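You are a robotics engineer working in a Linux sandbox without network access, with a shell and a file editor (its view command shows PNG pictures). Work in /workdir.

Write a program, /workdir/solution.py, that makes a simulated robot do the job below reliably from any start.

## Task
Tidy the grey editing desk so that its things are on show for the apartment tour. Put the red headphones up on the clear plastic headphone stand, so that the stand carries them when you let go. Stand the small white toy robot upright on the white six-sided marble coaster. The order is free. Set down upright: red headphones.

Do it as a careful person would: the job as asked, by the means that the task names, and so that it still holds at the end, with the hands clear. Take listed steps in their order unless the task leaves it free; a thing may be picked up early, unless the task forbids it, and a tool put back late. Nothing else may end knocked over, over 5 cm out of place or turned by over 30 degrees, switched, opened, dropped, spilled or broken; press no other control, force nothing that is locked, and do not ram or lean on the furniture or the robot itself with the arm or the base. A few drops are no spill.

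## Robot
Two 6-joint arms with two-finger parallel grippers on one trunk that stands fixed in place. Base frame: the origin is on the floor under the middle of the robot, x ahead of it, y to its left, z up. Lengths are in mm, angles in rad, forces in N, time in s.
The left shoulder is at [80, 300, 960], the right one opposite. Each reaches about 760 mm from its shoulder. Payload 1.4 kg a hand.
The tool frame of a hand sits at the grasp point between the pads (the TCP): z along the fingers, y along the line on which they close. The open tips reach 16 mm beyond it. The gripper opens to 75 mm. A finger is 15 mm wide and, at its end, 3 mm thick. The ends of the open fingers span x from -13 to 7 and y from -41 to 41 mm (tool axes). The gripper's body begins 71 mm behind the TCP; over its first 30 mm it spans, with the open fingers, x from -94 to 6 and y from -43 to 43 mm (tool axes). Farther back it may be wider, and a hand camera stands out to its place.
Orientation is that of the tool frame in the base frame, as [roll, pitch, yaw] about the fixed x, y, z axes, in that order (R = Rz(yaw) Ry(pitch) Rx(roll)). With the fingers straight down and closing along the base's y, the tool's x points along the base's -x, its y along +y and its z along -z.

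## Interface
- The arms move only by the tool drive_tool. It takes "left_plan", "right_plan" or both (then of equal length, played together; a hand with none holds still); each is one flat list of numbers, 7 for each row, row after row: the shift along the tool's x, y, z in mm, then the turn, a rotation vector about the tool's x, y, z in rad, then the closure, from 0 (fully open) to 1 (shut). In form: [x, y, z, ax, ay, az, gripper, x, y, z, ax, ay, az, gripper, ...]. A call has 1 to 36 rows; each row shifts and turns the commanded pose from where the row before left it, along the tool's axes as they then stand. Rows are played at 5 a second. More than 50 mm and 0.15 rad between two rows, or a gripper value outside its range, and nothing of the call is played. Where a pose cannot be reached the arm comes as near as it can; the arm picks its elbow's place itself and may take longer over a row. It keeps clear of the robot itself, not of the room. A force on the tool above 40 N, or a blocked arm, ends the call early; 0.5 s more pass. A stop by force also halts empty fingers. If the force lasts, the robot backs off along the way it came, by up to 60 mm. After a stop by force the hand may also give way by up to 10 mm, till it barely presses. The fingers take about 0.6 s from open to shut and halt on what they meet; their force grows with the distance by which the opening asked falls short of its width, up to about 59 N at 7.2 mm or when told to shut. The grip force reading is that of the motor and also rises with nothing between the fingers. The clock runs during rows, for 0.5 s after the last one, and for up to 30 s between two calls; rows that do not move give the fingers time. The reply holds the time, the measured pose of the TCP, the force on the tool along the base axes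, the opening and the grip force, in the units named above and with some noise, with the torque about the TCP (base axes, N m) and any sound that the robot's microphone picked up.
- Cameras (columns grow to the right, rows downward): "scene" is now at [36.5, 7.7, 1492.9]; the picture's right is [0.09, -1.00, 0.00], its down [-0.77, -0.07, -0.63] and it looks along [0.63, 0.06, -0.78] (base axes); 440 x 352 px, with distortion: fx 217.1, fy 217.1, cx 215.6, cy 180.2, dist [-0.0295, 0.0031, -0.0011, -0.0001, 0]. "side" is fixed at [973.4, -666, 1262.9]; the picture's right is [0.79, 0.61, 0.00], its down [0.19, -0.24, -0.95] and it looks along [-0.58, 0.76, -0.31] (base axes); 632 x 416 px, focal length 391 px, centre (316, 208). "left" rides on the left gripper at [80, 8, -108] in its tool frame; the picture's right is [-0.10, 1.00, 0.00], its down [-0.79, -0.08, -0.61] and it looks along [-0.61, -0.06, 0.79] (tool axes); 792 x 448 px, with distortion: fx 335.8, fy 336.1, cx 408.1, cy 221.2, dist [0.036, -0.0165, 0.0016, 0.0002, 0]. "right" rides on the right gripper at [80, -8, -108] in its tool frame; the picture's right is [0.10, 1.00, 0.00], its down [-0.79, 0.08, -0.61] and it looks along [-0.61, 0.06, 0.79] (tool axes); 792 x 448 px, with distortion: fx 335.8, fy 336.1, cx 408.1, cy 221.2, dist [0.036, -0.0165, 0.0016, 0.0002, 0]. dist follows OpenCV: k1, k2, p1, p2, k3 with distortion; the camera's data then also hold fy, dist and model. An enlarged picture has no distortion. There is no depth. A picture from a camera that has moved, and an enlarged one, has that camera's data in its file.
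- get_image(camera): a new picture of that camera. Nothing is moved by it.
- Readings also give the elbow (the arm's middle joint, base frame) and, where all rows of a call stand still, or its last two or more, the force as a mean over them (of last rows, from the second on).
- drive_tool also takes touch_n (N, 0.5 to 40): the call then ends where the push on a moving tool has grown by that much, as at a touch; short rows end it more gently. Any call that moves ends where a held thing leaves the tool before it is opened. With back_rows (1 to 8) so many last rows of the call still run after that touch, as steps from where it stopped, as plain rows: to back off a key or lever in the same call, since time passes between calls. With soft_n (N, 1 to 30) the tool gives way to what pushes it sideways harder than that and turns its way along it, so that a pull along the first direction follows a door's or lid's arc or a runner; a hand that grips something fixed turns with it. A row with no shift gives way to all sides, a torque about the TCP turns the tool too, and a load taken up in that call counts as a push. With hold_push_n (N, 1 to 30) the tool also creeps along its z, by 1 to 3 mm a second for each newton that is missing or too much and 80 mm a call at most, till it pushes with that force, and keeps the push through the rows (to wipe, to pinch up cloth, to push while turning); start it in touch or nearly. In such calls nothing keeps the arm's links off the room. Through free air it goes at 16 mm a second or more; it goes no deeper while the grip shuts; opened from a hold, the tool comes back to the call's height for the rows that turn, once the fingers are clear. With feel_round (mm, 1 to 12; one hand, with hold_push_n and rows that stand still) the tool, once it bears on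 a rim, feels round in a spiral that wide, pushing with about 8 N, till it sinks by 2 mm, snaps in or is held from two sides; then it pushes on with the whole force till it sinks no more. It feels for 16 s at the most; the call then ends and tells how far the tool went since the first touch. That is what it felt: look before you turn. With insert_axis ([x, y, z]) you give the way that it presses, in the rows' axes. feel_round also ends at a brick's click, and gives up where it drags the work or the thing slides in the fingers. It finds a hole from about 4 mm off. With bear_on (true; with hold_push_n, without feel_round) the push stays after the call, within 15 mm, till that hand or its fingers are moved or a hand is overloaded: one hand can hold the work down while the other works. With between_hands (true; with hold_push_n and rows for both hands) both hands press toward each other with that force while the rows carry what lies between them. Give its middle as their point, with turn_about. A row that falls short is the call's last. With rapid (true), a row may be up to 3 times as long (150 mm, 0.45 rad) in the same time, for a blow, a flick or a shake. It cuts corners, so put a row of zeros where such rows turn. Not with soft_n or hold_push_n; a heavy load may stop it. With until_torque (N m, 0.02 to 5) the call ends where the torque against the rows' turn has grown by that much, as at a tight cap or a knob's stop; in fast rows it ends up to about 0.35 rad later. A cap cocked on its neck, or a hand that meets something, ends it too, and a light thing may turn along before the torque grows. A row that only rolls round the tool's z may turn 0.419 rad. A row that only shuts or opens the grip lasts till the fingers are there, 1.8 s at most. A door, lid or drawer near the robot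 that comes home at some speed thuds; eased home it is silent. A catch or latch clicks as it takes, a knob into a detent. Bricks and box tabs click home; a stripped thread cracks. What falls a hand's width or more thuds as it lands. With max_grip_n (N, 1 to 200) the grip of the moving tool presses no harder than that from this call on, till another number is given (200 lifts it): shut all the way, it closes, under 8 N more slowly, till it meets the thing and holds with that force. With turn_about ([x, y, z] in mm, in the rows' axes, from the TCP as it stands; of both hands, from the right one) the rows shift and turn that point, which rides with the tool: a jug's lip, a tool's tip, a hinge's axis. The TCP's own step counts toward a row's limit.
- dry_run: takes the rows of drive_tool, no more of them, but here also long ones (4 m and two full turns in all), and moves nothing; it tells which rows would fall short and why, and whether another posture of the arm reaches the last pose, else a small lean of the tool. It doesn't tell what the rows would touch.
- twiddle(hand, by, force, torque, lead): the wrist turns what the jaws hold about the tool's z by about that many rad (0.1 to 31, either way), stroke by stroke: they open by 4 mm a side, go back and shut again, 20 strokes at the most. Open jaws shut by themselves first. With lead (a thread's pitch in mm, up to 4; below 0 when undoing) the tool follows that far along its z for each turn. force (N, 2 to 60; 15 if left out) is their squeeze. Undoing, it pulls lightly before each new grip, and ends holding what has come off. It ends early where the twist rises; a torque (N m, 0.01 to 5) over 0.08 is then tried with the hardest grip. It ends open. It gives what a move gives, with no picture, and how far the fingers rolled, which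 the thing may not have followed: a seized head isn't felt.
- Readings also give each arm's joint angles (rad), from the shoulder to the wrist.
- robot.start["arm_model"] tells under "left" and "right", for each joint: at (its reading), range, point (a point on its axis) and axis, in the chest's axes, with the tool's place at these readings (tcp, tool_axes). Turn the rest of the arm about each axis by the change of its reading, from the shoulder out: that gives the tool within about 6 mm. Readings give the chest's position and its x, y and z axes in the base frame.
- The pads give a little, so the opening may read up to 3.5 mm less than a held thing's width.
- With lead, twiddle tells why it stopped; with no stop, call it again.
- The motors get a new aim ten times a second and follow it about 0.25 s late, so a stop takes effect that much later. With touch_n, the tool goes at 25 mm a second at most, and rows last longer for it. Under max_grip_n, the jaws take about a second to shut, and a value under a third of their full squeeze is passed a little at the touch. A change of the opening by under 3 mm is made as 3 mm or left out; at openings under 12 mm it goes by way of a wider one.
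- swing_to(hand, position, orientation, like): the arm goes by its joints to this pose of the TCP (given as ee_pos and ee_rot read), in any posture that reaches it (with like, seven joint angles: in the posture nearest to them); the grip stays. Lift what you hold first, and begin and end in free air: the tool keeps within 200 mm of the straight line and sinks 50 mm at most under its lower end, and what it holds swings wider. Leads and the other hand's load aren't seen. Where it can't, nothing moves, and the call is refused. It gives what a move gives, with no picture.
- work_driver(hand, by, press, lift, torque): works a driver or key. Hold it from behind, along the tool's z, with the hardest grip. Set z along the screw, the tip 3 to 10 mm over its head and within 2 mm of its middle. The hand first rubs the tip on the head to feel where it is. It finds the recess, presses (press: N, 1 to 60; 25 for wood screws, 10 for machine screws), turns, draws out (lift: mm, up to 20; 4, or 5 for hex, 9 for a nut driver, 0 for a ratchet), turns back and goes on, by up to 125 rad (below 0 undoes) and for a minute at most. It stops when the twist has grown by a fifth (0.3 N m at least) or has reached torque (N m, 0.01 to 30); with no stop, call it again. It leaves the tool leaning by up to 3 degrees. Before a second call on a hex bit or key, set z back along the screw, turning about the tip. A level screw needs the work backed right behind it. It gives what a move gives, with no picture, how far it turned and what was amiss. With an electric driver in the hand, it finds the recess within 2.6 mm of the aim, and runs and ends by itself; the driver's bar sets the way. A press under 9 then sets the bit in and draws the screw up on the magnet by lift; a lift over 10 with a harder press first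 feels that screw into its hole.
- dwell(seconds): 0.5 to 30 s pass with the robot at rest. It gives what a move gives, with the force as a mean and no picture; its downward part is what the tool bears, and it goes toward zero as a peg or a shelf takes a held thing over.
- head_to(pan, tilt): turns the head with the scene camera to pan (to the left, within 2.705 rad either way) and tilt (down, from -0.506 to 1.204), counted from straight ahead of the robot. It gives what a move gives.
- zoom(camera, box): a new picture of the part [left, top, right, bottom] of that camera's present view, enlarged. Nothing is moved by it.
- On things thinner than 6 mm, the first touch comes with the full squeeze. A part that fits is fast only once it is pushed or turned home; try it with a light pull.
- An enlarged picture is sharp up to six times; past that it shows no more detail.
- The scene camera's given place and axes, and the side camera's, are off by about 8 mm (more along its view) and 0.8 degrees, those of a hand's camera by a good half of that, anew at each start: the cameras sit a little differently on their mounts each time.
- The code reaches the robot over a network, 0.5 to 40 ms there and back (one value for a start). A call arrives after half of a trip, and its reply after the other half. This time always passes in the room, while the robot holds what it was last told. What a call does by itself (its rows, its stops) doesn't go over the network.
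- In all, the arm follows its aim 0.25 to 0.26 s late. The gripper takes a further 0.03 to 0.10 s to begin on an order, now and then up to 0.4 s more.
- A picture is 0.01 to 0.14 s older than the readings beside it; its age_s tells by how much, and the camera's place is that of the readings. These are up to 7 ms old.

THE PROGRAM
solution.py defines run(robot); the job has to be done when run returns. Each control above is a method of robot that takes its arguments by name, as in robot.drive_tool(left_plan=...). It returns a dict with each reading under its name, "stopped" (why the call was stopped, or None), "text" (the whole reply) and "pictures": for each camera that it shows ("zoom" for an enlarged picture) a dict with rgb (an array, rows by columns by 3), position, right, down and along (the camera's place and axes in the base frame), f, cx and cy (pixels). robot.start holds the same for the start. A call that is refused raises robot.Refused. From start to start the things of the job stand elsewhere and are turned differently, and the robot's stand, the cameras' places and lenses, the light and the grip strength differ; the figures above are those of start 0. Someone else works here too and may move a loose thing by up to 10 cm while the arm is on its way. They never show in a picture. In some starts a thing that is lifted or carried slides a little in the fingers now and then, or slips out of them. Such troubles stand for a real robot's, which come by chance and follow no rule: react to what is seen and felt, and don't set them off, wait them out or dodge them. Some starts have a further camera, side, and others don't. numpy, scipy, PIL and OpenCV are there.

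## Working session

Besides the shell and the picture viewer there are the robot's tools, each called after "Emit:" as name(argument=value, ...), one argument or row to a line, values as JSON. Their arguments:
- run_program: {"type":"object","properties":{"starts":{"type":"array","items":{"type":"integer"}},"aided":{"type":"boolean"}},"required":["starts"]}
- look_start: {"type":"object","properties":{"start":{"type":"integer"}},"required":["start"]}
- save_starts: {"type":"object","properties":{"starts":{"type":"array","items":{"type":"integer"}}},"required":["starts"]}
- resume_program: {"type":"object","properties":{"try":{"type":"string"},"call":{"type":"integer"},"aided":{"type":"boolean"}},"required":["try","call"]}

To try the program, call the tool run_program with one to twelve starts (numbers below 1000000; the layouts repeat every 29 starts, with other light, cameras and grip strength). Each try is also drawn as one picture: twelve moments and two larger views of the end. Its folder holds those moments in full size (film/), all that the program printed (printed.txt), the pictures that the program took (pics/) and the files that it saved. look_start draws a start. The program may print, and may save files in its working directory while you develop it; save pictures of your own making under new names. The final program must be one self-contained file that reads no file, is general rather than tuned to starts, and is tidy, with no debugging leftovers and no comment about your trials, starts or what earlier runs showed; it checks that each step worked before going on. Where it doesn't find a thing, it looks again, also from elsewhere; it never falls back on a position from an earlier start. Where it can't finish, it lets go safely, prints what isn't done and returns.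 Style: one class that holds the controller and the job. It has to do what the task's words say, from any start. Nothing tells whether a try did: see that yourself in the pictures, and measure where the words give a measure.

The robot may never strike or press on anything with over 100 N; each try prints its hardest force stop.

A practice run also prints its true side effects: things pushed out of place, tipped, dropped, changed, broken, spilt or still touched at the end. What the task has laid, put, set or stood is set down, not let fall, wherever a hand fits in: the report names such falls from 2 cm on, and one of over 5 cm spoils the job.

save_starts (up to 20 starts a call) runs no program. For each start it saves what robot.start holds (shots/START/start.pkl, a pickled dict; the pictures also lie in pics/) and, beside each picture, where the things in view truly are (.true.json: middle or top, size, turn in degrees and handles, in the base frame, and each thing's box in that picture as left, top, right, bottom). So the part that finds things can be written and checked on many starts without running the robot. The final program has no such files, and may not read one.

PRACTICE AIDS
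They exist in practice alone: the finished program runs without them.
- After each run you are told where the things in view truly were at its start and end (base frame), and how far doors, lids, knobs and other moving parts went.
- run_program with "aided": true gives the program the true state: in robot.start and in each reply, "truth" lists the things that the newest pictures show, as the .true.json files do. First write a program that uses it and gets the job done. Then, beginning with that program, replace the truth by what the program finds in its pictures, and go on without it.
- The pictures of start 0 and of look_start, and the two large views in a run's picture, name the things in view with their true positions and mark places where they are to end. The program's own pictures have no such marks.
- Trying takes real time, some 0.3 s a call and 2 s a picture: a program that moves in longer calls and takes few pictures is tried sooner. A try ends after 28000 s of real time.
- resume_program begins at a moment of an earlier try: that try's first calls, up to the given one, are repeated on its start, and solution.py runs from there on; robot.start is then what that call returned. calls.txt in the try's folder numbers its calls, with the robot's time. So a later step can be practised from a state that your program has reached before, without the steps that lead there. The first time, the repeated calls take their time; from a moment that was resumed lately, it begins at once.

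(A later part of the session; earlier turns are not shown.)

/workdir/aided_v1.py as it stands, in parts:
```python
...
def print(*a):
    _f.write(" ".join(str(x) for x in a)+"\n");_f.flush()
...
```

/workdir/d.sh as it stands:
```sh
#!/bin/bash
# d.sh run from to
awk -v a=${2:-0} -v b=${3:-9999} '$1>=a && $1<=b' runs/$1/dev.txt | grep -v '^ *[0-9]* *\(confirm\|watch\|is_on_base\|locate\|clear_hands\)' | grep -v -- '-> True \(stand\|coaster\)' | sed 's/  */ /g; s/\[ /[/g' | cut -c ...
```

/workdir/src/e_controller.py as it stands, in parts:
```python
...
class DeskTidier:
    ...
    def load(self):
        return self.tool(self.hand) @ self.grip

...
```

```bash
cd /workdir && sed -n '420,680p' src/e_controller.py; cat src/z_dev.py
```

```text
        """Poses, with their costs, in which a thing can rest on a free part of the desk."""
        others = as_obstacles([(FURNITURE[1:], self.room)]
                              + [(SHAPES[other], T) for other, T in self.things.items() if other != name])
        found = []
        for spot in apply(self.room, span(range(120, 700, 50), ((DESK_FRONT + RISER_FRONT) / 2,), (DESK,))):
            for number, (axes, height, _) in enumerate(RESTS[name]):
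                for yaw in range(0, 360, 30):
                    stop = pose(spot + height * Z, turn(Z, yaw) @ axes)
                    free = clearance(surface_balls(name, stop), others)
                    if free > 15:
                        found.append((np.linalg.norm(spot - near) / 100 + 3 * (number > 0) + 100 / free, stop))
        return sorted(found, key=lambda entry: entry[0])

    def finishing_ways(self, name, ways, obstacles):
        """These ways to hold a thing, with the cost of bringing it onto its base added."""
        for cost, hand, grasp, opening in ways:
            grip = inverse(grasp)
            cost += self.best_end(name, hand, grip, opening, self.ends(name, hand, grip), obstacles[hand])[0]
            if cost < np.inf:
                yield cost, hand, grasp, opening

    def plan(self, name):
        """The hand, grasp and opening to take a thing with, and a stopover if one grasp won't do."""
        obstacles = {hand: self.obstacles(hand, name) for hand in SIDES}
        ways = [(cost, hand, grasp, opening) for cost, grasp, opening in GRASPS[name] for hand in SIDES]
        takings = self.takings(self.things[name], ways, obstacles)
        plans = [(*way, None) for way in itertools.islice(self.finishing_ways(name, takings, obstacles), 8)]
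        if takings and all(plan[0] > 8 for plan in plans):
            finishers = list(self.finishing_ways(name, ways, obstacles))
            for cost, stop in self.stopovers(name, self.things[name][:3, 3]):
                first = self.takings(stop, takings, obstacles)
                second = first and self.takings(stop, finishers, obstacles)
                if second:
                    plans.append((cost + first[0][0] + second[0][0], *first[0][1:], stop))
                if len(plans) > 20:
                    break
        if not plans:
            raise RuntimeError(f"no hand can take the {name} to the {BASES[name]}")
        return min(plans, key=lambda plan: plan[0])[1:]

    # ------------------------------------------------------------ handling

    def pick(self, name, hand, grasp):
        """Closes in on a thing in stages, with a look before each, and grips it."""
        self.hand, was = hand, self.things[name]
        self.travel(hand, self.approach(hand, was @ grasp)[0])
        still, score = fit(SHAPES[name], was, self.close_view((name, was)), FIRM)
        unmoved = score > 0.42 and np.linalg.norm((still - was)[:3, 3]) < 8
        for stage, doubt, trust, tolerance in ((1, 42, 45 if unmoved else 20, 8), (2, 15, 15, 4), (3, 12, 10, 2.5)):
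            meant = self.things[name] @ grasp
            stayed = self.sight(hand, name, doubt, trust)
            _, grasp, opening = min(GRASPS[name], key=lambda way: apart(self.things[name] @ way[1], meant))
            poses = self.approach(hand, self.things[name] @ grasp)
            if not stayed and (stage == 3 or self.effort(hand, poses, [OPEN] * 4, self.obstacles(hand, name)) > 20):
                raise RuntimeError(f"the {name} has been moved")
            left = self.settle(hand, poses[stage], tolerance)
        if left > 7:
            raise RuntimeError(f"the hand does not get to the {name}")
        self.set_fingers(hand, 1.0, max_grip_n=SQUEEZE[name])
        if abs(self.gap(hand) - opening) > 10:
            raise RuntimeError(f"the fingers missed the {name}")
        self.held, self.grip = name, inverse(self.tool(hand)) @ self.things.pop(name)

    def draw_clear(self):
        """Lifts the held thing off what it is on, or takes it back from the stand."""
        hand, load = self.hand, self.load()
        if self.held == "headphones" and tilt(load) < 45 and "stand" in self.things:
            hook = self.things["stand"][:3, 3] + HUNG * Z
            if np.linalg.norm((load[:3, 3] - hook)[:2]) < 70:
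                self.settle(hand, shifted(self.tool(hand), (hook[2] + LIFT - load[2, 3]) * Z), 5, 8)
                self.glide(hand, shifted(self.tool(hand), 100 * load[:3, 1] * (1, 1, 0)), 10)
        elif self.room_at(hand, self.tool(hand), self.obstacles(hand)) < 15:
            back = -10 * self.tool(hand)[:3, 2] * (1, 1, 0)
            self.settle(hand, shifted(self.tool(hand), 30 * Z + back), 10, 12)

    def carry(self, ends, look):
        """Takes the held thing to the best of some ends, looking on the way. Gives that end."""
        hand = self.hand
        look()
        for _ in range(6):
            _, goal = self.best_end(self.held, hand, self.grip, self.gap(hand), ends(), self.obstacles(hand))
            if goal is None:
                raise RuntimeError(f"the {self.held} can't be put there as it is held")
            path = self.route(hand, self.hover(self.held, goal) @ inverse(self.grip))
            for leg in np.array_split(path[1:], len(path) // 10 + 1):
                self.drive(hand, paced([self.tool(hand), *leg], 28))
                if look() > 15:
                    break
            else:
                return goal
        raise RuntimeError(f"the {self.held} or the place for it keeps shifting")

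    def lower(self, height):
        """Lowers the held thing till it is carried, which should be at about this height. Friction may
        also halt the arm for a step or two, so a halt higher up has to last longer to count."""
        heights = [self.load()[2, 3]]
        for _ in range(int((heights[0] - height) / 6) + 9):
            self.glide(self.hand, shifted(self.tool(self.hand), -6 * Z), 9)
            heights.append(self.load()[2, 3])
            over = heights[-1] - height
            steps = 2 if over < 7 else 5
            if len(heights) > steps and heights[-1 - steps] - heights[-1] < 2 * steps:
                if over < 20:
                    return
                break
            if over < -22:
                break
        raise RuntimeError(f"the {self.held} did not come to rest where it should")

    def let_go(self):
        hand, name = self.hand, self.held
        self.things[name], self.held = self.load(), None
        self.set_fingers(hand, 1 - RELEASE_GAP[name] / OPEN)
        self.glide(hand, shifted(self.tool(hand) @ pose(-75 * Z), 15 * (name == "toy") * Z), relax=True)
        self.closure[hand] = 0.0

    def hang(self, goal):
        """Slides the slot between the cups over the stand's post and lowers the band on its plate."""
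        for back in (70, 45, 25, 12, 3):
            for _ in range(7):
                hung = pose(self.things["stand"][:3, 3] + HUNG * Z, goal[:3, :3])
                self.glide(self.hand, hung @ pose((0, back, LIFT)) @ inverse(self.grip), 12)
                self.watch()
                hung = pose(self.things["stand"][:3, 3] + HUNG * Z, goal[:3, :3])
                if np.linalg.norm((hung - goal)[:2, 3]) > 20:
                    raise RuntimeError("the stand has moved")
                slot, crown = apply(inverse(hung) @ self.load(), [SLOT, CROWN])
                if abs(slot[0]) < (3 if 10 < back < 50 else 6) and np.abs(crown - CROWN - (0, back, LIFT)).max() < 8:
                    break
            else:
                raise RuntimeError("the headphones don't line up with the stand")
        self.lower(hung[2, 3])
        self.watch()
        if not self.is_on_base("headphones", self.load()):
            raise RuntimeError("the band does not lie on the stand")

    def set_down(self, goal, look):
        for _ in range(4):
            self.settle(self.hand, shifted(goal, 14 * Z) @ inverse(self.grip), 5, 12)
            if look() < 6:
                break
        self.lower(goal[2, 3])

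    def deliver(self):
        """Puts the held thing on its base, and lets go once it is seen to be there."""
        name = self.held
        self.draw_clear()
        if BASES[name] not in self.things:
            self.locate(BASES[name])
        goal = self.carry(lambda: self.ends(name, self.hand, self.grip), self.watch)
        if name == "headphones":
            self.hang(goal)
        else:
            self.set_down(goal, self.watch)
            self.watch()
            if not self.is_on_base(name, self.load()):
                raise RuntimeError("the toy does not stand on the coaster")
        self.let_go()

    def put_aside(self, stop=None):
        """Sets the held thing down on the desk: at this stopover if it can, else where it is free."""
        def ends():
            return [(0, stop)] * (stop is not None) + [
                (cost + 20, T) for cost, T in self.stopovers(self.held, self.load()[:3, 3])]

        def look():
            grip = self.grip
            with contextlib.suppress(RuntimeError):
                self.check_grip(self.close_view((self.held, self.load())))
            return apart(grip, self.grip) / 2

        self.draw_clear()
        self.set_down(self.carry(ends, look), look)
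        self.let_go()

    def clear_hands(self):
        """Backs the empty hands off whatever they are at and parks them, open, out of the view."""
        for hand in SIDES:
            if self.room is None:
                self.drive(hand, paced(path_through(
                    [self.tool(hand), shifted(self.tool(hand), 50 * Z), PARKS[hand]], pose()), 30))
            elif apart(self.tool(hand), PARKS[hand]) > 45:
                if self.closure[hand] and self.gap(hand) > 12:
                    self.set_fingers(hand, 0.0)
                if self.closure[hand] or self.room_at(hand, self.tool(hand), self.obstacles(hand)) < 12:
                    self.glide(hand, shifted(self.tool(hand) @ pose(-60 * Z), 15 * Z), relax=True)
                self.closure[hand] = 0.0
                self.travel(hand, PARKS[hand])

    # ------------------------------------------------------------ the whole job

    def is_on_base(self, name, T):
        middle = self.things[BASES[name]][:3, 3]
        if name == "headphones":
            off = apply(T, CROWN) - (middle + HUNG * Z + CROWN)
            return tilt(T) < 20 and np.linalg.norm(off[:2]) < 22 and -15 < off[2] < 20
        off = T[:3, 3] - (middle + STOOD * Z)
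        return tilt(T) < 12 and np.linalg.norm(off[:2]) < 27 and abs(off[2]) < 20

    def survey(self, name):
        """With the hands clear, finds a thing and its base, and what else may be in the way."""
        self.clear_hands()
        if self.room is None:
            self.find_room()
        for other in ("stand", "coaster", *BASES):
            try:
                self.locate(other)
            except RuntimeError:
                if other in (name, BASES[name]):
                    raise

    def see_to(self, name, attempts):
        """Works on one thing till it is seen on its base with the hands clear. Tells if it is."""
        setbacks = 0
        for attempt in range(attempts + 1):
            try:
                if self.held and (setbacks > 1 or self.held != name or attempt == attempts):
                    self.put_aside()
                if not self.held:
                    setbacks = 0
                    self.survey(name)
                    if self.is_on_base(name, self.things[name]):
                        return True
                    if attempt == attempts:
                        break
                    hand, grasp, _, stop = self.plan(name)
                    self.pick(name, hand, grasp)
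                    if stop is not None:
                        self.put_aside(stop)
                        continue
                self.deliver()
            except RuntimeError as setback:
                print(f"Setback: {setback}.")
                setbacks += 1
        return False

    def give_up(self):
        """Sets down what is still held on whatever lies under it, and gets the hands clear."""
        with contextlib.suppress(RuntimeError):
            if self.held:
                load = self.load()
                lowest = surface_balls(self.held, load)[:, 2].min()
                self.lower(load[2, 3] - lowest + self.grounded(self.held, load[None, :3, 3])[0, 2])
        with contextlib.suppress(RuntimeError):
            if self.held:
                self.let_go()
            self.clear_hands()

    def work(self):
        done = {name: self.see_to(name, 8) for name in BASES}
        if not (all(done.values()) and all(self.is_on_base(n, self.things.get(n, pose())) for n in BASES)):
            done = {name: self.see_to(name, 3) for name in BASES}
        self.give_up()
        for name, base in BASES.items():
            print(f"{'Done' if done[name] else 'Not done'}: the {name} on the {base}.")


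def run(robot):
    DeskTidier(robot).work()
# ======== development only
import pickle, time, traceback
np.set_printoptions(precision=1, suppress=True, linewidth=220)
_f = open("dev.txt", "w"); _log = []; _truth = {}; _depth = [0]
_N = {'red headphones': 'headphones', 'headphone stand': 'stand', 'marble coaster': 'coaster', 'toy robot': 'toy'}
def _p(*a):
    _f.write("%3d " % len(_log) + "  " * _depth[0] + " ".join(str(x) for x in a) + "\n"); _f.flush()
def _s(T):
    if T is None: return "None"
    return "%s yaw %d tilt %.1f" % (T[:3, 3], heading(T[:3, 0]), tilt(T))
def _t(name):
    t = _truth.get(name)
    return "" if t is None else " TRUE %s yaw %d tilt %d" % (np.array(t['centre']), t['yaw'], t['tilt'])
_call = DeskTidier.call
def call(self, control, **k):
    r = _call(self, control, **k)
    _log.append((control, k, {a: b for a, b in r.items() if a != 'pictures'}, list(r.get('pictures', {}))))
    for t in r.get('truth', []):
        if t['name'] in _N: _truth[_N[t['name']]] = t
    extra = [l for l in r['text'].split('\n') if not l.startswith(('left_', 'right_', 'chest', 'head', 'time', 'truth', 'left joints', 'right joints'))]
    if control == 'drive_tool':
        h = 'left' if 'left_plan' in k else 'right'
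        _p("drive", h, len(k[h + '_plan']) // 7, "t=%.0f" % r['time_s'], self.tool(h)[:3, 3], "F", r[h + '_ft_force'], "gap", r[h + '_finger_gap'],
           ("load " + _s(self.load()) + _t(self.held)) if self.held else "", ("!!! %s" % extra) if extra else "")
    return r
DeskTidier.call = call
_search = search
def search(shape, view, guesses, *a, **k):
    t = time.process_time(); T, s = _search(shape, view, guesses, *a, **k)
    name = next((n for n in SHAPES if SHAPES[n] is shape), 'room' if shape is FURNITURE else 'fingers')
    _p("search", name, len(guesses), "%.2f" % s, _s(T), _t(name), "%.1fs" % (time.process_time() - t))
    return T, s
def _wrap(name, after=None):
    f = getattr(DeskTidier, name)
    def g(self, *a, **k):
        _p(name, *[x for x in a if isinstance(x, (str, int, float, bool))]); _depth[0] += 1
        try: r = f(self, *a, **k)
        except RuntimeError as e:
            _depth[0] -= 1; _p("XX", name, e); raise
        _depth[0] -= 1
        if after: _p("->", after(self, r, *a))
        return r
    setattr(DeskTidier, name, g)
for _n in "survey pick draw_clear lower let_go hang set_down put_aside clear_hands locate travel give_up".split(): _wrap(_n)
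_wrap("confirm", lambda s, r, name, *a: "%s %s %s%s" % (r, name, _s(s.things.get(name)), _t(name)))
_wrap("sight", lambda s, r, h, name, *a: "%s bias %s lean %s mount %.2f" % (_s(s.things[name]), s.bias, np.degrees(Rotation.from_matrix(s.lean[h][:3, :3]).as_rotvec()), s.mounts[h][1]))
_wrap("plan", lambda s, r, name: "%s g%d stop %s" % (r[0], [i for i, x in enumerate(GRASPS[name]) if x[1] is r[1]][0], _s(r[3])))
_wrap("carry", lambda s, r, *a: _s(r))
_wrap("watch", lambda s, r: "%.1f" % r)
_wrap("is_on_base", lambda s, r, name, T: "%s off %s" % (r, (apply(T, CROWN) - CROWN - HUNG * Z if name == "headphones" else T[:3, 3] - STOOD * Z) - s.things[BASES[name]][:3, 3]))
def run(robot):
    t = time.process_time()
    try: DeskTidier(robot).work()
    except Exception:
        _p(traceback.format_exc()); print(traceback.format_exc()[-600:])
    finally:
        pickle.dump(_log, open('log.pkl', 'wb')); print("calls", len(_log), "cpu %.0f" % (time.process_time() - t))
```

```bash
cd /workdir && cat src/b_shapes.py src/d_arm.py
```

```text
def span(xs, ys, zs):
    return np.array([(x, y, z) for x in xs for y in ys for z in zs], float)


def mirrored(parts):
    return [part(points * (side, 1, 1), *rest) for side in (1, -1) for points, *rest in parts]


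def headphones_shape():
    """Upright about their middle: x from cup to cup, z up to the top of the band."""
    band = np.array([(0, 100.6, 14.9), (29.9, 99.7, 15), (45.2, 95.6, 15), (63.4, 81.4, 14.9),
                     (79.2, 62.9, 14.9), (88.2, 41.1, 14.7), (91.7, 15.3, 15), (92.7, -3.7, 12.6),
                     (89.8, -31.9, 6.3)])
    spine = band[:, :1] * X + band[:, 1:2] * Z
    outward = np.cross(np.r_[[X], np.gradient(spine, axis=0)[1:]], Y)
    outward *= band[:, 2:] / np.linalg.norm(outward, axis=1)[:, None]
    sections = [ring(c, a, 6.3 * Y, 12) for c, a in zip(spine, outward)]
    parts = [(np.r_[a, b], "band", "band") for a, b in zip(sections, sections[1:])]
    cup = pose((43.4, 0, -57), turn(Y, 17.9))
    for look, rings in (
            ("shell", [(0, 42.6, 51.9), (12, 42, 51.4), (19.7, 34.5, 43.6), (22.8, 30.4, 34.7)]),
            ("cushion", [(0, 42.6, 51.9), (-7.1, 43.9, 53.5), (-16.1, 40.3, 49.6)]),
            ("recess", [(-16.1, 24, 29.3), (-16.4, 24, 29.3)])):
        points = np.concatenate([ring(x * X, a * Y, b * Z, 20) for x, a, b in rings])
        parts.append((apply(cup, points), look))
    parts += [(block((87.1, y, -12.6), (7.3, 1, 31.1)), "bright") for y in (10.9, -10.9)]
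    return mirrored(parts)


def toy_shape():
    """Upright about its middle, facing along -y."""
    return [part(block((0, 0, 27.4), (54.8, 40.7, 42.8), 12), "white"),
            part(block((0, 0, -9.6), (34.6, 25.4, 35.7), 5.9), "white"),
            part(block((0, -13, -9.4), (19.4, 0.3, 15.1)), "slate")] + mirrored([
                (block((11, -1.4, -38), (15.9, 31.3, 19.8), 2.6), "white"),
                (drum((11, -21, 29), (11, -21.3, 29), 6.3 * X, 6.3 * Z), "slate"),
                (drum((20, 0, 27.3), (30.2, 0, 27.3), 6.2 * Y, 6.2 * Z), "slate"),
                (drum((15.2, -2.8, 4.9), (26.7, -2.8, -19.3), 4 * Y, (3.6, 0, 1.7), 12), "slate")])


def fingers_shape(gap):
    stations = [(16, -5.2, 6.2, 3.1), (-3.7, -21, 6, 6.1), (-19.1, -30.1, 6.5, 10.7),
                (-54.8, -53.6, 7.6, 24.3)]
    sections = [span((x0, x1), (gap / 2, gap / 2 + thick), (z,)) for z, x0, x1, thick in stations]
    return [part(np.r_[a, b] * (1, side, 1), "plain", side)
            for side in (1, -1) for a, b in zip(sections, sections[1:])]


def upright_slab(a, b, low, high, back):
    return [(*(np.add(end, k * np.array(back))), z) for end in (a, b) for k in (0, 1) for z in (low, high)]


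SHAPES = {
    "headphones": headphones_shape(),
    "toy": toy_shape(),
    "stand": [part(block((0, 0, -118), (124, 80, 4.1)), "clear"),
              part(block((0, 0, 115.6), (59, 43.4, 5.8)), "clear"),
              part(block((0, 0, 0), (17.3, 9.3, 230)), "clear")],
    "coaster": [part(drum(5 * Z, 5.5 * Z, 58 * X, 58 * Y, 6), "bright")],
}
# How each thing can rest: its axes, its middle's height, and the turns (degrees) worth trying.
RESTS = {
    "headphones": [(turn(X, 101), 35, range(0, 360, 6))],
    "toy": [(np.eye(3), 48, range(0, 360, 15))]
    + [(turn(X, a), 19, range(0, 360, 10)) for a in (-86, 86)]
    + [(turn(Y, a), 29, range(0, 360, 10)) for a in (-90, 90)],
    "stand": [(np.eye(3), 120, range(0, 180, 10))],
    "coaster": [(np.eye(3), 5.5, range(0, 60, 10))],
}
LEANS = {"headphones": [(turn(X, a), height, range(0, 360, 10))
                        for a, height in ((85, 44), (65, 70), (45, 90), (20, 108))]}
# The furniture in its own frame: x along the desk, y toward its back, z up from the floor.
DESK, RISER, FOOT = 760, 860, 869
DESK_FRONT, DESK_END, RISER_FRONT, RISER_END = 183, 745, 480, 652
FOOT_MIDDLE, FOOT_RADIUS = (388, 664), 94
FURNITURE = [
    part(span((-720, 754), (DESK_FRONT, 760), (735, DESK)), "plain"),
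    part(span((-640, RISER_END), (RISER_FRONT, 753), (850, RISER)), "plain", "riser"),
    part(span((315, RISER_END), (RISER_FRONT, 753), (DESK, 850)), "plain", "riser"),
    part(upright_slab((124, 737), (628.5, 538), 928, 1249.5, (2.4, 6.3)), "black"),
    part(drum((*FOOT_MIDDLE, RISER), (*FOOT_MIDDLE, FOOT - 1), FOOT_RADIUS * X, FOOT_RADIUS * Y, 24), "black"),
    part(span((810, 1121), (222, 591), (758, 778)), "plain"),
]
FARTHER_FURNITURE = [
    part(upright_slab((-400, 545), (105, 735), 922, 1250, (-7, 20)), "black"),
    part(drum((*FOOT_MIDDLE, RISER), (*FOOT_MIDDLE, 1020), 30 * X, 30 * Y, 8), "black"),
    part(span((530, 630), (595, 670), (RISER, 876)), "black"),
]
# ---------------------------------------------------------------- the arms
SIDES = {"left": 1, "right": -1}
JOINTS = [0, 1, 3, 4, 5, 6]
OPEN = 75.0


def as_arm(model, chest, side):
    axes = np.array(model["axis"], float)[JOINTS] @ chest[:3, :3].T
    axes /= np.linalg.norm(axes, axis=1)[:, None]
    points = apply(chest, model["point"])[JOINTS]
    tool = chest @ pose(model["tcp"], Rotation.from_matrix(np.array(model["tool_axes"]).T).as_matrix())
    wrist = points[4] + axes[4] * (axes[4] @ (points[5] - points[4]))
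    arm = {"at": np.array(model["at"])[JOINTS], "range": np.array(model["range"])[JOINTS].T,
           "points": points, "axes": axes, "tool": tool, "side": side,
           "wrist": apply(inverse(tool), wrist),
           "shoulder": (np.hypot(*(points[1] - points[0])[:2]), points[1, 2] - points[0, 2]),
           "links": np.linalg.norm(np.diff([*points[1:4], wrist], axis=0), axis=1)}
    arm["bends"] = bends(arm, tool)
    arm["senses"] = np.sign(bends(arm, forward(arm, arm["at"] + 0.1)[0]) - arm["bends"])
    return arm


def forward(arm, q):
    """The tool's pose at these joint angles, and each joint's point and axis."""
    R, t, points, axes = np.eye(3), np.zeros(3), [], []
    for point, axis, angle in zip(arm["points"], arm["axes"], q - arm["at"]):
        points.append(R @ point + t)
        axes.append(R @ axis)
        R = R @ cv2.Rodrigues(axis * angle)[0]
        t = points[-1] - R @ point
    return pose(t, R) @ arm["tool"], np.array(points), np.array(axes)


def bends(arm, T):
    """The arm's swing, its three pitches, and the hand's sway and roll for a tool pose."""
    x, y, z = T[:3, :3] @ arm["wrist"] + T[:3, 3] - arm["points"][0]
    swing = math.atan2(y, x)
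    c, s = math.cos(swing), math.sin(swing)
    across = c * T[1, :3] - s * T[0, :3]
    pitch = math.atan2(-T[2, 2], c * T[0, 2] + s * T[1, 2])
    upper, fore, short = arm["links"]
    out = math.hypot(x, y) - arm["shoulder"][0] - short * math.cos(pitch)
    up = z - arm["shoulder"][1] + short * math.sin(pitch)
    fold = (out ** 2 + up ** 2 - upper ** 2 - fore ** 2) / (2 * upper * fore)
    if abs(fold) > 1 or abs(across[2]) > 0.999:
        return None
    elbow = math.acos(fold)
    shoulder = -math.atan2(up, out) - math.atan2(fore * math.sin(elbow), upper + fore * fold)
    return np.array([swing, shoulder, elbow, math.remainder(pitch - shoulder - elbow, math.tau),
                     math.asin(across[2]), math.atan2(across[0], across[1])])


def solve(arm, T, spare):
    """The joint angles for a tool pose, with so much to spare (rad) at each limit, or None."""
    bent = bends(arm, T)
    if bent is None or bent[2] < 0.1 + 2.5 * spare or abs(bent[4]) > 1.3 - spare:
        return None
    q = arm["at"] + arm["senses"] * (bent - arm["bends"])
    return q if (q > arm["range"][0] + spare).all() and (q < arm["range"][1] - spare).all() else None


def strain(arm, T, q):
    """A cost that grows as the arm stretches out and as its joints near their limits."""
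    _, _, elbow, _, sway, _ = bends(arm, T)
    spare = np.minimum(q - arm["range"][0], arm["range"][1] - q)
    return (np.maximum(0, 1 - spare / 0.45) ** 2).sum() * 3 + 12 * max(0, 0.75 - elbow) ** 2 + sway ** 2


def arm_balls(arm, q, T, gap):
    """Balls (x, y, z, radius) that cover the hand at T and the forearm; six at the tips come first."""
    _, points, axes = forward(arm, q)
    finger = [(0, 2, 8, 2), (-7, 4, -10, 11), (-14, 8, -28, 19), (-6, 11, -52, 16),
              (-40, 11, -52, 18), (-75, 11, -54, 17)]
    balls = [(x, s * (y + gap / 2), z, r) for x, y, z, r in finger for s in (1, -1)]
    balls += [(x, y, -78, 22) for x in (-13, -44, -75) for y in (-24, 24)]
    balls += [(-43, 0, -110, 33), (-43, 0, -150, 34)]
    balls += [(x, 8 * arm["side"], -108, r) for x, r in ((5, 8), (25, 8), (45, 8), (80, 18))]
    balls = np.array(balls, float)
    balls[:, :3] = apply(T, balls[:, :3])
    links = [(points[4], 38), (points[4] + 25 * arm["side"] * axes[4], 38),
             ((points[3] + points[4]) / 2, 42)]
    links += [(points[3] + k / 6 * (points[2] - points[3]), 45) for k in range(7)]
    return np.r_[balls, [(*p, r) for p, r in links]]


def arm_shape(arm, q, T, gap):
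    """Convex parts, in the base frame, that cover the hand at T and the forearm in a picture."""
    _, points, axes = forward(arm, q)
    parts = [p[0] for p in fingers_shape(gap)]
    parts += [block((-42, s * (gap / 2 + 12), -54), (98, 24, 24)) for s in (1, -1)]
    parts += [block((-44, 0, -72), (100, 86, 30)), drum((-43, 0, -80), (-43, 0, -175), 31 * X, 31 * Y),
              block((30, 8 * arm["side"], -108), (90, 10, 10)),
              block((80, 8 * arm["side"], -108), (30, 24, 30), 8)]
    parts = [apply(T, p) for p in parts]
    motor = points[4] + 22 * arm["side"] * axes[4]
    for a, b, size in ((points[4], motor, 72), (points[4], points[3], 76), (points[3], points[2], 86)):
        parts.append(np.r_[block(a, [size] * 3, size / 2.5), block(b, [size] * 3, size / 2.5)])
    return [(p,) for p in parts]


def as_obstacles(placed):
    """The face planes of all parts of these (shape, pose) pairs, and where each part's begin."""
    planes = [p[1] @ inverse(T) for shape, T in placed for p in shape]
    return np.concatenate(planes).astype(np.float32), np.cumsum([0] + [len(p) for p in planes[:-1]])


def clearance(balls, obstacles):
    planes, starts = obstacles
    heights = balls[:, :3].astype(np.float32) @ planes[:, :3].T + planes[:, 3]
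    return float((np.maximum.reduceat(heights, starts, axis=1).min(1) - balls[:, 3]).min())


def surface_balls(name, T):
    """Points spread over a thing at this pose, as balls without a radius."""
    return np.c_[apply(T, SURFACES[name]), np.zeros(len(SURFACES[name]))]


def thinned(shape):
    points = np.concatenate([p[0] for p in shape])
    return points[np.unique(np.floor(points / 11), axis=0, return_index=True)[1]]


SURFACES = {name: thinned(SHAPES[name]) for name in ("headphones", "toy")}


def headphones_grasps():
    """Ways to take the band by its edges: (cost, tool pose on the thing, opening it leaves)."""
    for side, (place, angle, cost), pitch, roll in itertools.product(
            (-1, 1), (((85, 0, 48), 72, 0), ((69, 0, 75), 48, 2)), (0, 20, 40), (0, 180)):
        axes = turn(Y, side * (angle - 90)) @ pointing(-90, pitch) @ turn(Z, roll)
        yield cost + pitch / 10 + roll / 90, pose(np.multiply(place, (side, 1, 1)), axes), 30


def toy_grasps():
    """Ways to take the toy by its head, and from below by its legs."""
    for azimuth, width in ((90, 53), (270, 53), (0, 40), (180, 40)):
        for pitch, roll in itertools.product((25, 20, 15, 30, 40, 50, 65, 0), (0, 180)):
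            axes = pointing(azimuth, pitch) @ turn(Z, roll)
            cost = abs(pitch - 25) / 12 + roll / 90 + (azimuth != 90) / 2
            yield cost, pose(27 * Z - 4 * axes[:, 2], axes), width
    for azimuth, pitch in itertools.product((90, 270), (-30, -45, -55)):
        axes = pointing(azimuth, pitch)
        yield 8, pose(-37 * Z - 5 * axes[:, 2], axes), 37


GRASPS = {"headphones": list(headphones_grasps()), "toy": list(toy_grasps())}
```

```bash
cd /workdir && cat src/c_vision.py; cat mock.py ed.py; ls runs
```

```text
# ---------------------------------------------------------------- seeing
# How each look stands out from what lies beside it, in (brightness, redness, blueness):
# the weights of a step of known sign and those of a step of either sign. Where two looks
# meet, the later one in this table decides.
LOOKS = {
    "plain": ((0, 0, 0), (1, 2, 0)),
    "white": ((0, 0, 0), (1, 1, 0)),
    "band": ((-0.2, 1, 0), (0.8, 1.5, 0)),
    "shell": ((0, 2, 0), (0.5, 0, 0)),
    "clear": ((0.3, 4, 0), (0.6, 0, 0)),
    "bright": ((1, 0, 0), (0, 0, 0)),
    "black": ((-1, 0, 0), (0, 0, 0)),
    "slate": ((-0.6, -2, 0), (0.3, 0, 0)),
    "cushion": ((0, 1.5, 0), (0, 0, 0)),
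    "recess": ((0, 0, 0), (1, 0, 0)),
}
SIGNED, EITHER = np.array(list(LOOKS.values()), np.float32).transpose(1, 0, 2)
RANK = {look: rank for rank, look in enumerate(LOOKS)}
CONTRAST = 0.08


def as_view(picture):
    """A picture without distortion, in brightness and colour channels, with its camera."""
    rgb, f = picture["rgb"], picture["f"]
    centre = np.array([picture["cx"], picture["cy"]]) - 0.5
    if picture.get("dist") is not None:
        lens = np.array([[f, 0, centre[0]], [0, picture.get("fy", f), centre[1]], [0, 0, 1]])
        ideal = np.array([[f, 0, centre[0]], [0, f, centre[1]], [0, 0, 1]])
        maps = cv2.initUndistortRectifyMap(lens, np.array(picture["dist"], float), None, ideal,
                                           rgb.shape[1::-1], cv2.CV_32FC1)
        rgb = cv2.remap(rgb, *maps, cv2.INTER_LINEAR, borderMode=cv2.BORDER_REPLICATE)
    r, g, b = cv2.split(np.log(cv2.GaussianBlur(rgb.astype(np.float32), (0, 0), 0.7) + 25))
    axes = np.array([picture[k] for k in ("right", "down", "along")], float).T
    return {"image": cv2.merge([(r + g + b) / 3, r - g, b - g]), "f": f, "centre": centre,
            "camera": pose(picture["position"], Rotation.from_matrix(axes).as_matrix()),
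            "open": np.ones(rgb.shape[:2], np.uint8)}


def project(view, T, points):
    q = apply(inverse(view["camera"]) @ T, points)
    return view["centre"] + view["f"] * q[..., :2] / np.maximum(q[..., 2:], 1.0)


def covered(view, shape, T, margin):
    """The view with what this shape may hide left out; the margin is in pixels."""
    mask = view["open"].copy()
    for points, *_ in shape:
        if apply(inverse(view["camera"]) @ T, points)[:, 2].min() > 5:
            hull = cv2.convexHull(project(view, T, points).round().astype(np.int32))
            cv2.fillConvexPoly(mask, hull, 0)
            cv2.polylines(mask, [hull], True, 0, int(2 * margin + 1))
    return dict(view, open=mask)


def in_sight(view, pixels):
    u, v = np.moveaxis(pixels.round().astype(int), -1, 0)
    rows, columns = view["open"].shape
    inside = (u > 2) & (v > 2) & (u < columns - 3) & (v < rows - 3)
    return inside & (view["open"][v.clip(0, rows - 1), u.clip(0, columns - 1)] > 0)


def first_met(shape, T, view, pixels, boxes):
    """For each pixel the number of the part that its ray meets first, or -1."""
    camera = inverse(T) @ view["camera"]
    rays = np.c_[(pixels - view["centre"]) / view["f"], np.ones(len(pixels))] @ camera[:3, :3].T
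    depth, met = np.full(len(rays), np.inf), np.full(len(rays), -1)
    for number, ((_, planes, *_), (low, high)) in enumerate(zip(shape, boxes)):
        near = np.flatnonzero(((pixels >= low) & (pixels <= high)).all(1))
        slope = rays[near] @ planes[:, :3].T + 1e-12
        reach = -(planes[:, :3] @ camera[:3, 3] + planes[:, 3]) / slope
        enter = np.where(slope < 0, reach, 0).max(1)
        hit = (enter < np.where(slope > 0, reach, np.inf).min(1)) & (enter < depth[near])
        depth[near[hit]], met[near[hit]] = enter[hit], number
    return met


def outline(shape, T, view, count):
    """About so many points on the edges that a shape shows: their places on it, their
    normals in the picture and the ranks of the looks that tell them."""
    sides, boxes = [], []
    for number, (points, *_) in enumerate(shape):
        pixels = project(view, T, points)
        boxes.append((pixels.min(0), pixels.max(0)))
        a = cv2.convexHull(pixels.astype(np.float32), returnPoints=False)[:, 0]
        b = np.roll(a, -1)
        sides.append(np.c_[points[a], points[b], pixels[b] - pixels[a], np.full(len(a), number)])
    sides = np.concatenate(sides)
    length = np.linalg.norm(sides[:, 6:8], axis=1) + 1e-9
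    ends = np.cumsum(length)
    along = (np.arange(2 * count) + 0.5) * ends[-1] / (2 * count)
    side = np.searchsorted(ends, along)
    share = ((ends[side] - along) / length[side])[:, None]
    places = share * sides[side, :3] + (1 - share) * sides[side, 3:6]
    normals = sides[side][:, [7, 6]] * (1, -1) / length[side, None]
    pixels = project(view, T, places)
    probes = np.r_[pixels - 0.3 * normals, pixels + 1.5 * normals]
    inner, outer = first_met(shape, T, view, probes, boxes).reshape(2, -1)
    groups = np.array([p[3] for p in shape] + [None], object)
    ranks = np.array([RANK[p[2]] for p in shape] + [-1])
    shown = (inner == sides[side, 8]) & (groups[inner] != groups[outer])
    normals[ranks[outer] > ranks[inner]] *= -1
    return places[shown], normals[shown], np.maximum(ranks[inner], ranks[outer])[shown]


def strength(step, signed, either):
    return np.maximum(0, (step * signed).sum(-1) + np.sqrt(((step * either) ** 2).sum(-1)))


def edges_across(view, pixels, normals, ranks, reach):
    """The edges met along each normal: how far out they lie and how sure they are."""
    out = np.arange(-reach - 2, reach + 3)
    line = pixels[:, None] + out[:, None] * normals[:, None]
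    beside = (normals[:, ::-1] * (1, -1))[:, None]
    profile = sum(cv2.remap(view["image"], (line + k * beside).astype(np.float32), None,
                            cv2.INTER_LINEAR, borderMode=cv2.BORDER_REPLICATE)
                  for k in (-2.4, -1.2, 0, 1.2, 2.4)) / 5
    step = strength(profile[:, :-2] - profile[:, 2:], SIGNED[ranks, None], EITHER[ranks, None])
    before, peak, after = step[:, :-2], step[:, 1:-1], step[:, 2:]
    is_peak = (peak > before) & (peak >= after) & in_sight(view, line[:, 2:-2])
    fine = 0.5 * (after - before) / np.maximum(2 * peak - before - after, 1e-6)
    sure = peak ** 2 / (peak ** 2 + CONTRAST ** 2) * np.sqrt(peak / (peak.max(1)[:, None] + 1e-6))
    return out[2:-2] + fine * is_peak, sure * is_peak


def leverage(view, T, places, normals):
    """How many pixels each edge point moves along its normal for a small move of the shape."""
    q = apply(inverse(view["camera"]) @ T, places)
    way = np.c_[normals, -(normals * q[:, :2]).sum(1) / q[:, 2]] * view["f"] / q[:, 2:]
    way = way @ view["camera"][:3, :3].T
    return np.c_[way, np.cross(places @ T[:3, :3].T, way)]


def fit(shape, start, view, spread, reach=10, expected=None, count=300):
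    """Moves a shape till its edges lie on those of the picture. The spread (x, y, z in mm, then
    degrees about them) tells how far it may be from the expected pose. Gives the pose and the
    share of its edges that are borne out."""
    T, expected = start, start if expected is None else expected
    stiffness = np.diag(1 / np.r_[spread[:3], np.radians(spread[3:])] ** 2)
    for width in [reach * 0.65 ** k for k in range(12) if reach * 0.65 ** k > 2.2] + [2.0, 2.0]:
        places, normals, ranks = outline(shape, T, view, count)
        pixels = project(view, T, places)
        seen = in_sight(view, pixels)
        if seen.sum() < 15:
            return T, 0.0
        out, sure = edges_across(view, pixels[seen], normals[seen], ranks[seen], int(1.5 * width + 1))
        lever = leverage(view, T, places[seen], normals[seen])
        step, blur = np.zeros(6), 0.6 * width
        for _ in range(5):
            match = sure * np.exp(-0.5 * ((out - (lever @ step)[:, None]) / blur) ** 2)
            total = match.sum(1) + 1e-9
            weight = total / (total + 0.3) / blur ** 2 * 100 / len(places)
            step = np.linalg.solve((lever.T * weight) @ lever + stiffness,
                                   lever.T @ (weight * (match * out).sum(1) / total)
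                                   + stiffness @ difference(expected, T))
        T = moved(T, step)
    return T, float(match.max(1).sum() / (seen.sum() + 0.15 * (~seen).sum() + 5))


def reduced(view, factor):
    size = dict(dsize=None, fx=1 / factor, fy=1 / factor)
    return dict(view, image=cv2.resize(view["image"], interpolation=cv2.INTER_AREA, **size),
                open=cv2.resize(view["open"], interpolation=cv2.INTER_NEAREST, **size),
                f=view["f"] / factor, centre=(view["centre"] + 0.5) / factor - 0.5)


def edge_maps(view, rank):
    """For 16 directions of the normal, how sure each pixel is to lie near such an edge."""
    across, down = (cv2.Sobel(view["image"], cv2.CV_32F, *d) / -4 for d in ((1, 0), (0, 1)))
    ways = ring(0, X[:2], Y[:2]).astype(np.float32)
    step = np.array([strength(c * across + s * down, SIGNED[rank], EITHER[rank]) for c, s in ways])
    sure = step ** 2 / (step ** 2 + 2 * CONTRAST ** 2) * (step > 0.9 * step.max(0))
    near = (cv2.GaussianBlur(cv2.dilate(m, np.ones((3, 3))), (0, 0), 0.8) for m in sure)
    return np.array([np.pad(np.where(view["open"], m - 0.6 * cv2.blur(m, (15, 15)), 0.1), 1)
                     for m in near])


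def search(shape, view, guesses, spread, factor=2, tries=6, count=100):
    """Tries each guess, a pose with an array of shifts, then fits the most promising ones.
    Gives the best pose and the share of its edges that are borne out."""
    small, maps, found = reduced(view, factor), {}, []
    to_camera, (rows, columns) = inverse(view["camera"]), small["open"].shape
    left, top = (small["centre"] + 1.5).astype(np.float32)
    for T, shifts in guesses:
        if not len(shifts):
            continue
        places, normals, ranks = outline(shape, shifted(T, shifts.mean(0)), small, count)
        ways = np.round(np.arctan2(normals[:, 1], normals[:, 0]) * 8 / np.pi).astype(int) % 16
        x, y, z = (apply(to_camera @ T, places).astype(np.float32).T[:, :, None]
                   + (shifts @ to_camera[:3, :3].T).astype(np.float32).T[:, None])
        scale = np.float32(small["f"]) / np.maximum(z, 1)
        u = np.clip(x * scale + left, 0, columns + 1).astype(np.int32)
        v = np.clip(y * scale + top, 0, rows + 1).astype(np.int32)
        cells = (ways[:, None] * (rows + 2) + v) * (columns + 2) + u
        score = np.zeros(len(shifts))
        for rank in np.unique(ranks):
            if rank not in maps:
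                maps[rank] = edge_maps(small, rank)
            score += maps[rank].take(cells[ranks == rank]).sum(0) / len(ranks)
        found.append((score.max(), shifted(T, shifts[score.argmax()])))
    found.sort(key=lambda entry: -entry[0])
    fits = [fit(shape, T, view, spread, 3.5 * factor, count=3 * count) for _, T in found[:tries]]
    return max(fits, key=lambda entry: entry[1], default=(None, 0.0))


def lattice(a, b, radius, step):
    """Shifts over a disc that is spanned by the directions a and b."""
    i, j = np.mgrid[-radius:radius + 1e-6:step, -radius:radius + 1e-6:step].reshape(2, -1, 1)
    return (i * a + j * b)[np.hypot(i, j)[:, 0] <= radius + 0.3 * step]
from dev import *
import sys,copy
N={'red headphones':'headphones','headphone stand':'stand','marble coaster':'coaster','toy robot':'toy'}
def layout(s):
    T={}
    for f in glob.glob(f'shots/{s}/pics/*.true.json'):
        for t in json.load(open(f))['things']:
            if t['name'] in N:T[N[t['name']]]=truthT(t)
    return T
class R:
    Refused=KeyError
    start=S0
class M(DeskTidier):
    def __init__(s,n):
        R.start=copy.copy(S0);super().__init__(R)
        s.things=layout(n);off=s.things['headphones'][:3,3]-(425,28,794)
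        s.room=pose((off[0],off[1],0),turn(Z,-45));s.scene={'camera':pose((36,0,1493))}
        for h in SIDES:s.put(h,PARKS[h])
    def put(s,h,T):
        q=solve(s.arms[h],T,-.05);s.reading[h+'_ee_pos']=T[:3,3];s.reading[h+'_ee_rot']=Rotation.from_matrix(T[:3,:3]).as_euler('xyz')
        s.reading[h+'_joint angles']=np.insert(q,2,0)
    def go(s,h,T):
        t=time.time();p=s.route(h,T);ob=s.obstacles(h)
        s.out+=' | %d/%d %.1fs'%(milestones(p)[-1],apart(p[0],p[-1]),time.time()-t)
        if s.held:s.out+=' top %d'%max((P@s.grip)[2,3] for P in p)
        s.put(h,T)
    def job(s,name):
        s.out=''
        for rnd in range(3):
            t=time.time();h,g,o,stop=s.plan(name)
            gi=[i for i,x in enumerate(GRASPS[name]) if x[1] is g][0]
            s.out+=' %s g%d %s%.1fs'%(h,gi,'STOP ' if stop is not None else '',time.time()-t)
            G=s.things[name]@g;s.go(h,s.approach(h,G)[0]);s.hand,s.held,s.grip=h,name,inverse(g);s.things.pop(name)
            s.reading[h+'_finger_gap']=o
            s.put(h,shifted(G,30*Z-10*G[:3,2]*(1,1,0)))
            c,goal=s.best_end(name,h,s.grip,o,s.ends(name,h,s.grip) if stop is None else [(0,stop)],s.obstacles(h))
            if goal is None: s.out+=' NOGOAL';return
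            B=s.things[BASES[name]][:3,3]
            s.out+=' cost %.1f az %d off %d tilt %d'%(c,heading((goal@g)[:3,2]),np.linalg.norm((goal[:3,3]-B)[:2]),tilt(goal))
            s.go(h,s.hover(name,goal)@g);s.held=None;s.things[name]=goal;s.reading[h+'_finger_gap']=75
            s.put(h,goal@g@pose(-75*Z));s.go(h,PARKS[h])
            if stop is None:return
if __name__=='__main__':
    for n in range(29):
        m=M(n)
        for name in BASES:
            try:m.job(name)
            except RuntimeError as e:m.out+=' !! %s'%e
            print(n,name[:3],m.out)
class Ed:
    def __init__(s,p='/workdir/src/e_controller.py'):s.p=p;s.s=open(p).read()
    def rep(s,a,b):
        assert s.s.count(a)==1,(s.s.count(a),a)
        s.s=s.s.replace(a,b)
    def fn(s,name,text):
        import re
        m=re.search(r'^( *)def %s\(.*?(?=^\1def |^\1# ---|^def |^class |\Z)'%name,s.s,re.S|re.M);assert m,name
        tail=m.group(0)[len(m.group(0).rstrip('\n')):]
        s.s=s.s[:m.start()]+(text.strip('\n')+tail if text.strip() else '')+s.s[m.end():]
    def save(s):open(s.p,'w').write(s.s)
003_start0
004_start0
005_start9
006_start13
006_start9
007_start1
007_start10
007_start116
007_start14
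007_start19
007_start22
007_start25
007_start3
007_start31
007_start47
007_start5
007_start8
008_start0
009_start3
009_start8
010_start1
010_start10
010_start14
010_start19
010_start22
010_start5
```

```bash
cd /workdir && ./d.sh 010_start1 0 9999 190 | sed -n '1,400p' | grep -n -m3 'XX travel'; ./d.sh 010_start1 0 9999 200 | grep -B12 -A6 -m1 'XX travel'; ls runs/010_start1 runs/010_start1/film; tail -30 runs/010_start1/printed.txt | cut -c1-200 | uniq -c
```

```text
93: 54 XX travel the right arm did not arrive
99: 55 XX travel the right arm did not arrive
105: 56 XX travel the right arm did not arrive
 48 drive right 1 t=47 [686.4 -301.7 968.8] F [0.8, -0.1, 0.2] gap 31.2 load [683.8 -206.1 909.7] yaw 86 tilt 0.6 TRUE [661. -215. 909.] yaw 87 tilt 0 
 49 drive right 1 t=48 [687.3 -301.8 965.9] F [0.4, 0.2, 0.4] gap 31.2 load [685.5 -206.2 906.8] yaw 86 tilt 0.2 TRUE [662. -215. 907.] yaw 87 tilt 0 
 50 drive right 1 t=48 [687.7 -302.1 965.5] F [-3.6, 0.5, 2.9] gap 31.2 load [686.8 -206.4 906.4] yaw 86 tilt 1.1 TRUE [664. -215. 907.] yaw 87 tilt 1 
 51 search headphones 17 0.72 [686.9 -206.5 907.4] yaw 86 tilt 1.2 TRUE [664. -215. 907.] yaw 87 tilt 1 0.3s
 51 -> 0.5
 51 -> True off [0.7 0.1 2.7]
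 51 let_go
 52 drive right 4 t=50 [688.6 -301.4 976.3] F [-0.4, 0.2, 0.8] gap 56.2 
 53 drive right 7 t=52 [615.8 -294.9 958.3] F [4.9, 1.2, -3.4] gap 56.2 
 53 survey headphones
 53 travel right
 54 drive right 14 t=56 [350. -335.4 974.4] F [6.6, 11.7, -2.1] gap 73.9 
 54 XX travel the right arm did not arrive
 54 XX clear_hands the right arm did not arrive
 54 XX survey the right arm did not arrive
 54 survey headphones
 54 travel right
 55 drive right 3 t=57 [348.5 -335.9 975. ] F [7.5, 13.5, -3.2] gap 73.8 
 55 XX travel the right arm did not arrive
runs/010_start1:
calls.txt
dev.txt
film
film.png
log.pkl
pics
printed.txt
solution.py

runs/010_start1/film:
00_0s.png
01_6s.png
02_14s.png
03_21s.png
04_34s.png
05_40s.png
06_50s.png
07_56s.png
08_67s.png
09_73s.png
10_85s.png
11_85s.png
     25 Setback: the right arm did not arrive.
      1 Not done: the headphones on the stand.
      1 Not done: the toy on the coaster.
      1 calls 79 cpu 11
```

```bash
cd /workdir && ./d.sh 010_start22 0 22 200 | head -50
```

```text
 0 survey headphones
 1 drive left 9 t=2 [332.5 329.8 980.2] F [3.4, -0.9, 1.3] gap 74.9 
 2 drive right 9 t=5 [330.9 -359.9 970.3] F [4.0, 0.0, 2.7] gap 74.9 
 4 search room 25 0.68 [79.7 -2.6 2. ] yaw -45 tilt 0.3 1.0s
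 5 search stand 54 0.88 [746.6 -310.3 881.7] yaw 90 tilt 0.4 TRUE [742. -312. 880.] yaw -89 tilt 0 0.5s
 7 search coaster 18 0.96 [674.9 -120.4 765.9] yaw 45 tilt 0.7 TRUE [670. -122. 765.] yaw -74 tilt 0 0.2s
 9 search headphones 180 0.71 [502.4 28.5 794.6] yaw 44 tilt 101.2 TRUE [495. 28. 794.] yaw 45 tilt 101 1.7s
 10 -> True headphones [501.4 28.7 797.2] yaw 44 tilt 101.2 TRUE [495. 28. 794.] yaw 45 tilt 101
 11 search toy 72 0.78 [751.5 173. 917.5] yaw -95 tilt 0.7 TRUE [745. 172. 917.] yaw -93 tilt 0 0.6s
 12 search toy 24 0.78 [751.1 173.4 918.1] yaw -93 tilt 0.8 TRUE [745. 172. 917.] yaw -93 tilt 0 0.2s
 12 -> True toy [751. 173.4 918.1] yaw -93 tilt 0.8 TRUE [745. 172. 917.] yaw -93 tilt 0
 12 -> False off [-180.1 272.5 -223.6]
 12 plan headphones
 12 XX plan no hand can take the headphones to the stand
 12 survey headphones
 15 -> True headphones [501.9 29.1 796.7] yaw 44 tilt 101.1 TRUE [495. 28. 794.] yaw 45 tilt 101
 16 search toy 24 0.79 [751. 173.3 918.1] yaw -93 tilt 0.8 TRUE [745. 172. 917.] yaw -93 tilt 0 0.2s
 16 -> True toy [751. 173.3 918.1] yaw -93 tilt 0.8 TRUE [745. 172. 917.] yaw -93 tilt 0
 16 -> False off [-179.5 272.7 -224. ]
 16 plan headphones
 16 XX plan no hand can take the headphones to the stand
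 16 survey headphones
 19 -> True headphones [501.9 29.1 796.7] yaw 44 tilt 101.2 TRUE [495. 28. 794.] yaw 45 tilt 101
 20 search toy 24 0.78 [751. 173.3 918.1] yaw -93 tilt 0.8 TRUE [745. 172. 917.] yaw -93 tilt 0 0.2s
 20 -> True toy [751. 173.3 918.1] yaw -93 tilt 0.8 TRUE [745. 172. 917.] yaw -93 tilt 0
 20 -> False off [-179.5 272.8 -224. ]
 20 plan headphones
 20 XX plan no hand can take the headphones to the stand
 20 survey headphones
```

View /workdir/runs/010_start1/film/11_85s.png

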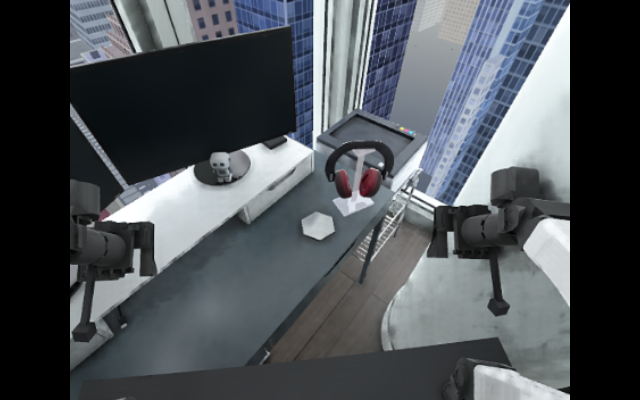

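```bash
cd /workdir && python - <<'P'
import pickle
L=pickle.load(open('runs/010_start1/log.pkl','rb'))
for i in (1,53,54,55,70):
    c,k,r,p=L[i]
    print(i,c); print('\n'.join(l[:200] for l in r['text'].split('\n') if l.startswith('right') or not l.startswith(('left','truth','chest'))))
P
```

```text
1 drive_tool
time_s: 4.8
right_ee_pos: [338.8, -341.4, 968.1]
right_ee_rot: [3.094, 0.529, 3.046]
right_ft_force: [8.6, 6.1, 0.6]
right_moment: [-0.54, 0.49, 0.46]
right_finger_gap: 74.4
right_grasp_force: 0.1
right_joint angles: [-0.19, -0.276, 0.0, 2.152, 0.744, 1.475, -0.082]
right_elbow: [9.0, -290.1, 1213.9]
right joints allow a turn about the tool's z of: [2.269, -2.094]
head pan, tilt: [-0.082, 0.965]
53 drive_tool
time_s: 55.5
right_ee_pos: [315.2, -338.0, 978.0]
right_ee_rot: [3.007, 0.59, 3.105]
right_ft_force: [6.6, 11.7, -2.1]
right_moment: [-0.97, 0.5, 0.76]
right_finger_gap: 73.9
right_grasp_force: 0.0
right_joint angles: [-0.284, -0.401, 0.0, 2.213, 0.782, 1.304, -0.213]
right_elbow: [-20.2, -277.0, 1202.9]
right joints allow a turn about the tool's z of: [2.443, -1.92]
head pan, tilt: [-0.099, 0.848]
54 drive_tool
time_s: 56.7
right_ee_pos: [313.7, -338.5, 978.6]
right_ee_rot: [3.002, 0.586, 3.103]
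right_ft_force: [7.5, 13.5, -3.2]
right_moment: [-1.24, 0.68, 1.0]
right_finger_gap: 73.8
right_grasp_force: 0.1
right_joint angles: [-0.291, -0.401, 0.0, 2.211, 0.792, 1.295, -0.218]
right_elbow: [-19.9, -276.0, 1203.0]
right joints allow a turn about the tool's z of: [2.443, -2.094]
head pan, tilt: [-0.099, 0.848]
55 drive_tool
time_s: 57.9
right_ee_pos: [313.1, -338.2, 978.7]
right_ee_rot: [2.999, 0.585, 3.102]
right_ft_force: [6.9, 12.2, -0.9]
right_moment: [-1.23, 0.61, 1.11]
right_finger_gap: 73.8
right_grasp_force: 0.2
right_joint angles: [-0.291, -0.401, 0.0, 2.208, 0.796, 1.293, -0.218]
right_elbow: [-19.9, -276.0, 1203.0]
right joints allow a turn about the tool's z of: [2.269, -2.094]
head pan, tilt: [-0.099, 0.848]
70 drive_tool
time_s: 75.3
right_ee_pos: [312.9, -337.4, 979.5]
right_ee_rot: [2.99, 0.583, 3.096]
right_ft_force: [8.7, 11.3, 1.3]
right_moment: [-1.16, 0.64, 1.01]
right_finger_gap: 73.8
right_grasp_force: 0.0
right_joint angles: [-0.295, -0.401, 0.0, 2.206, 0.801, 1.286, -0.216]
right_elbow: [-19.9, -276.1, 1202.8]
right joints allow a turn about the tool's z of: [2.269, -2.094]
head pan, tilt: [-0.099, 0.848]
```

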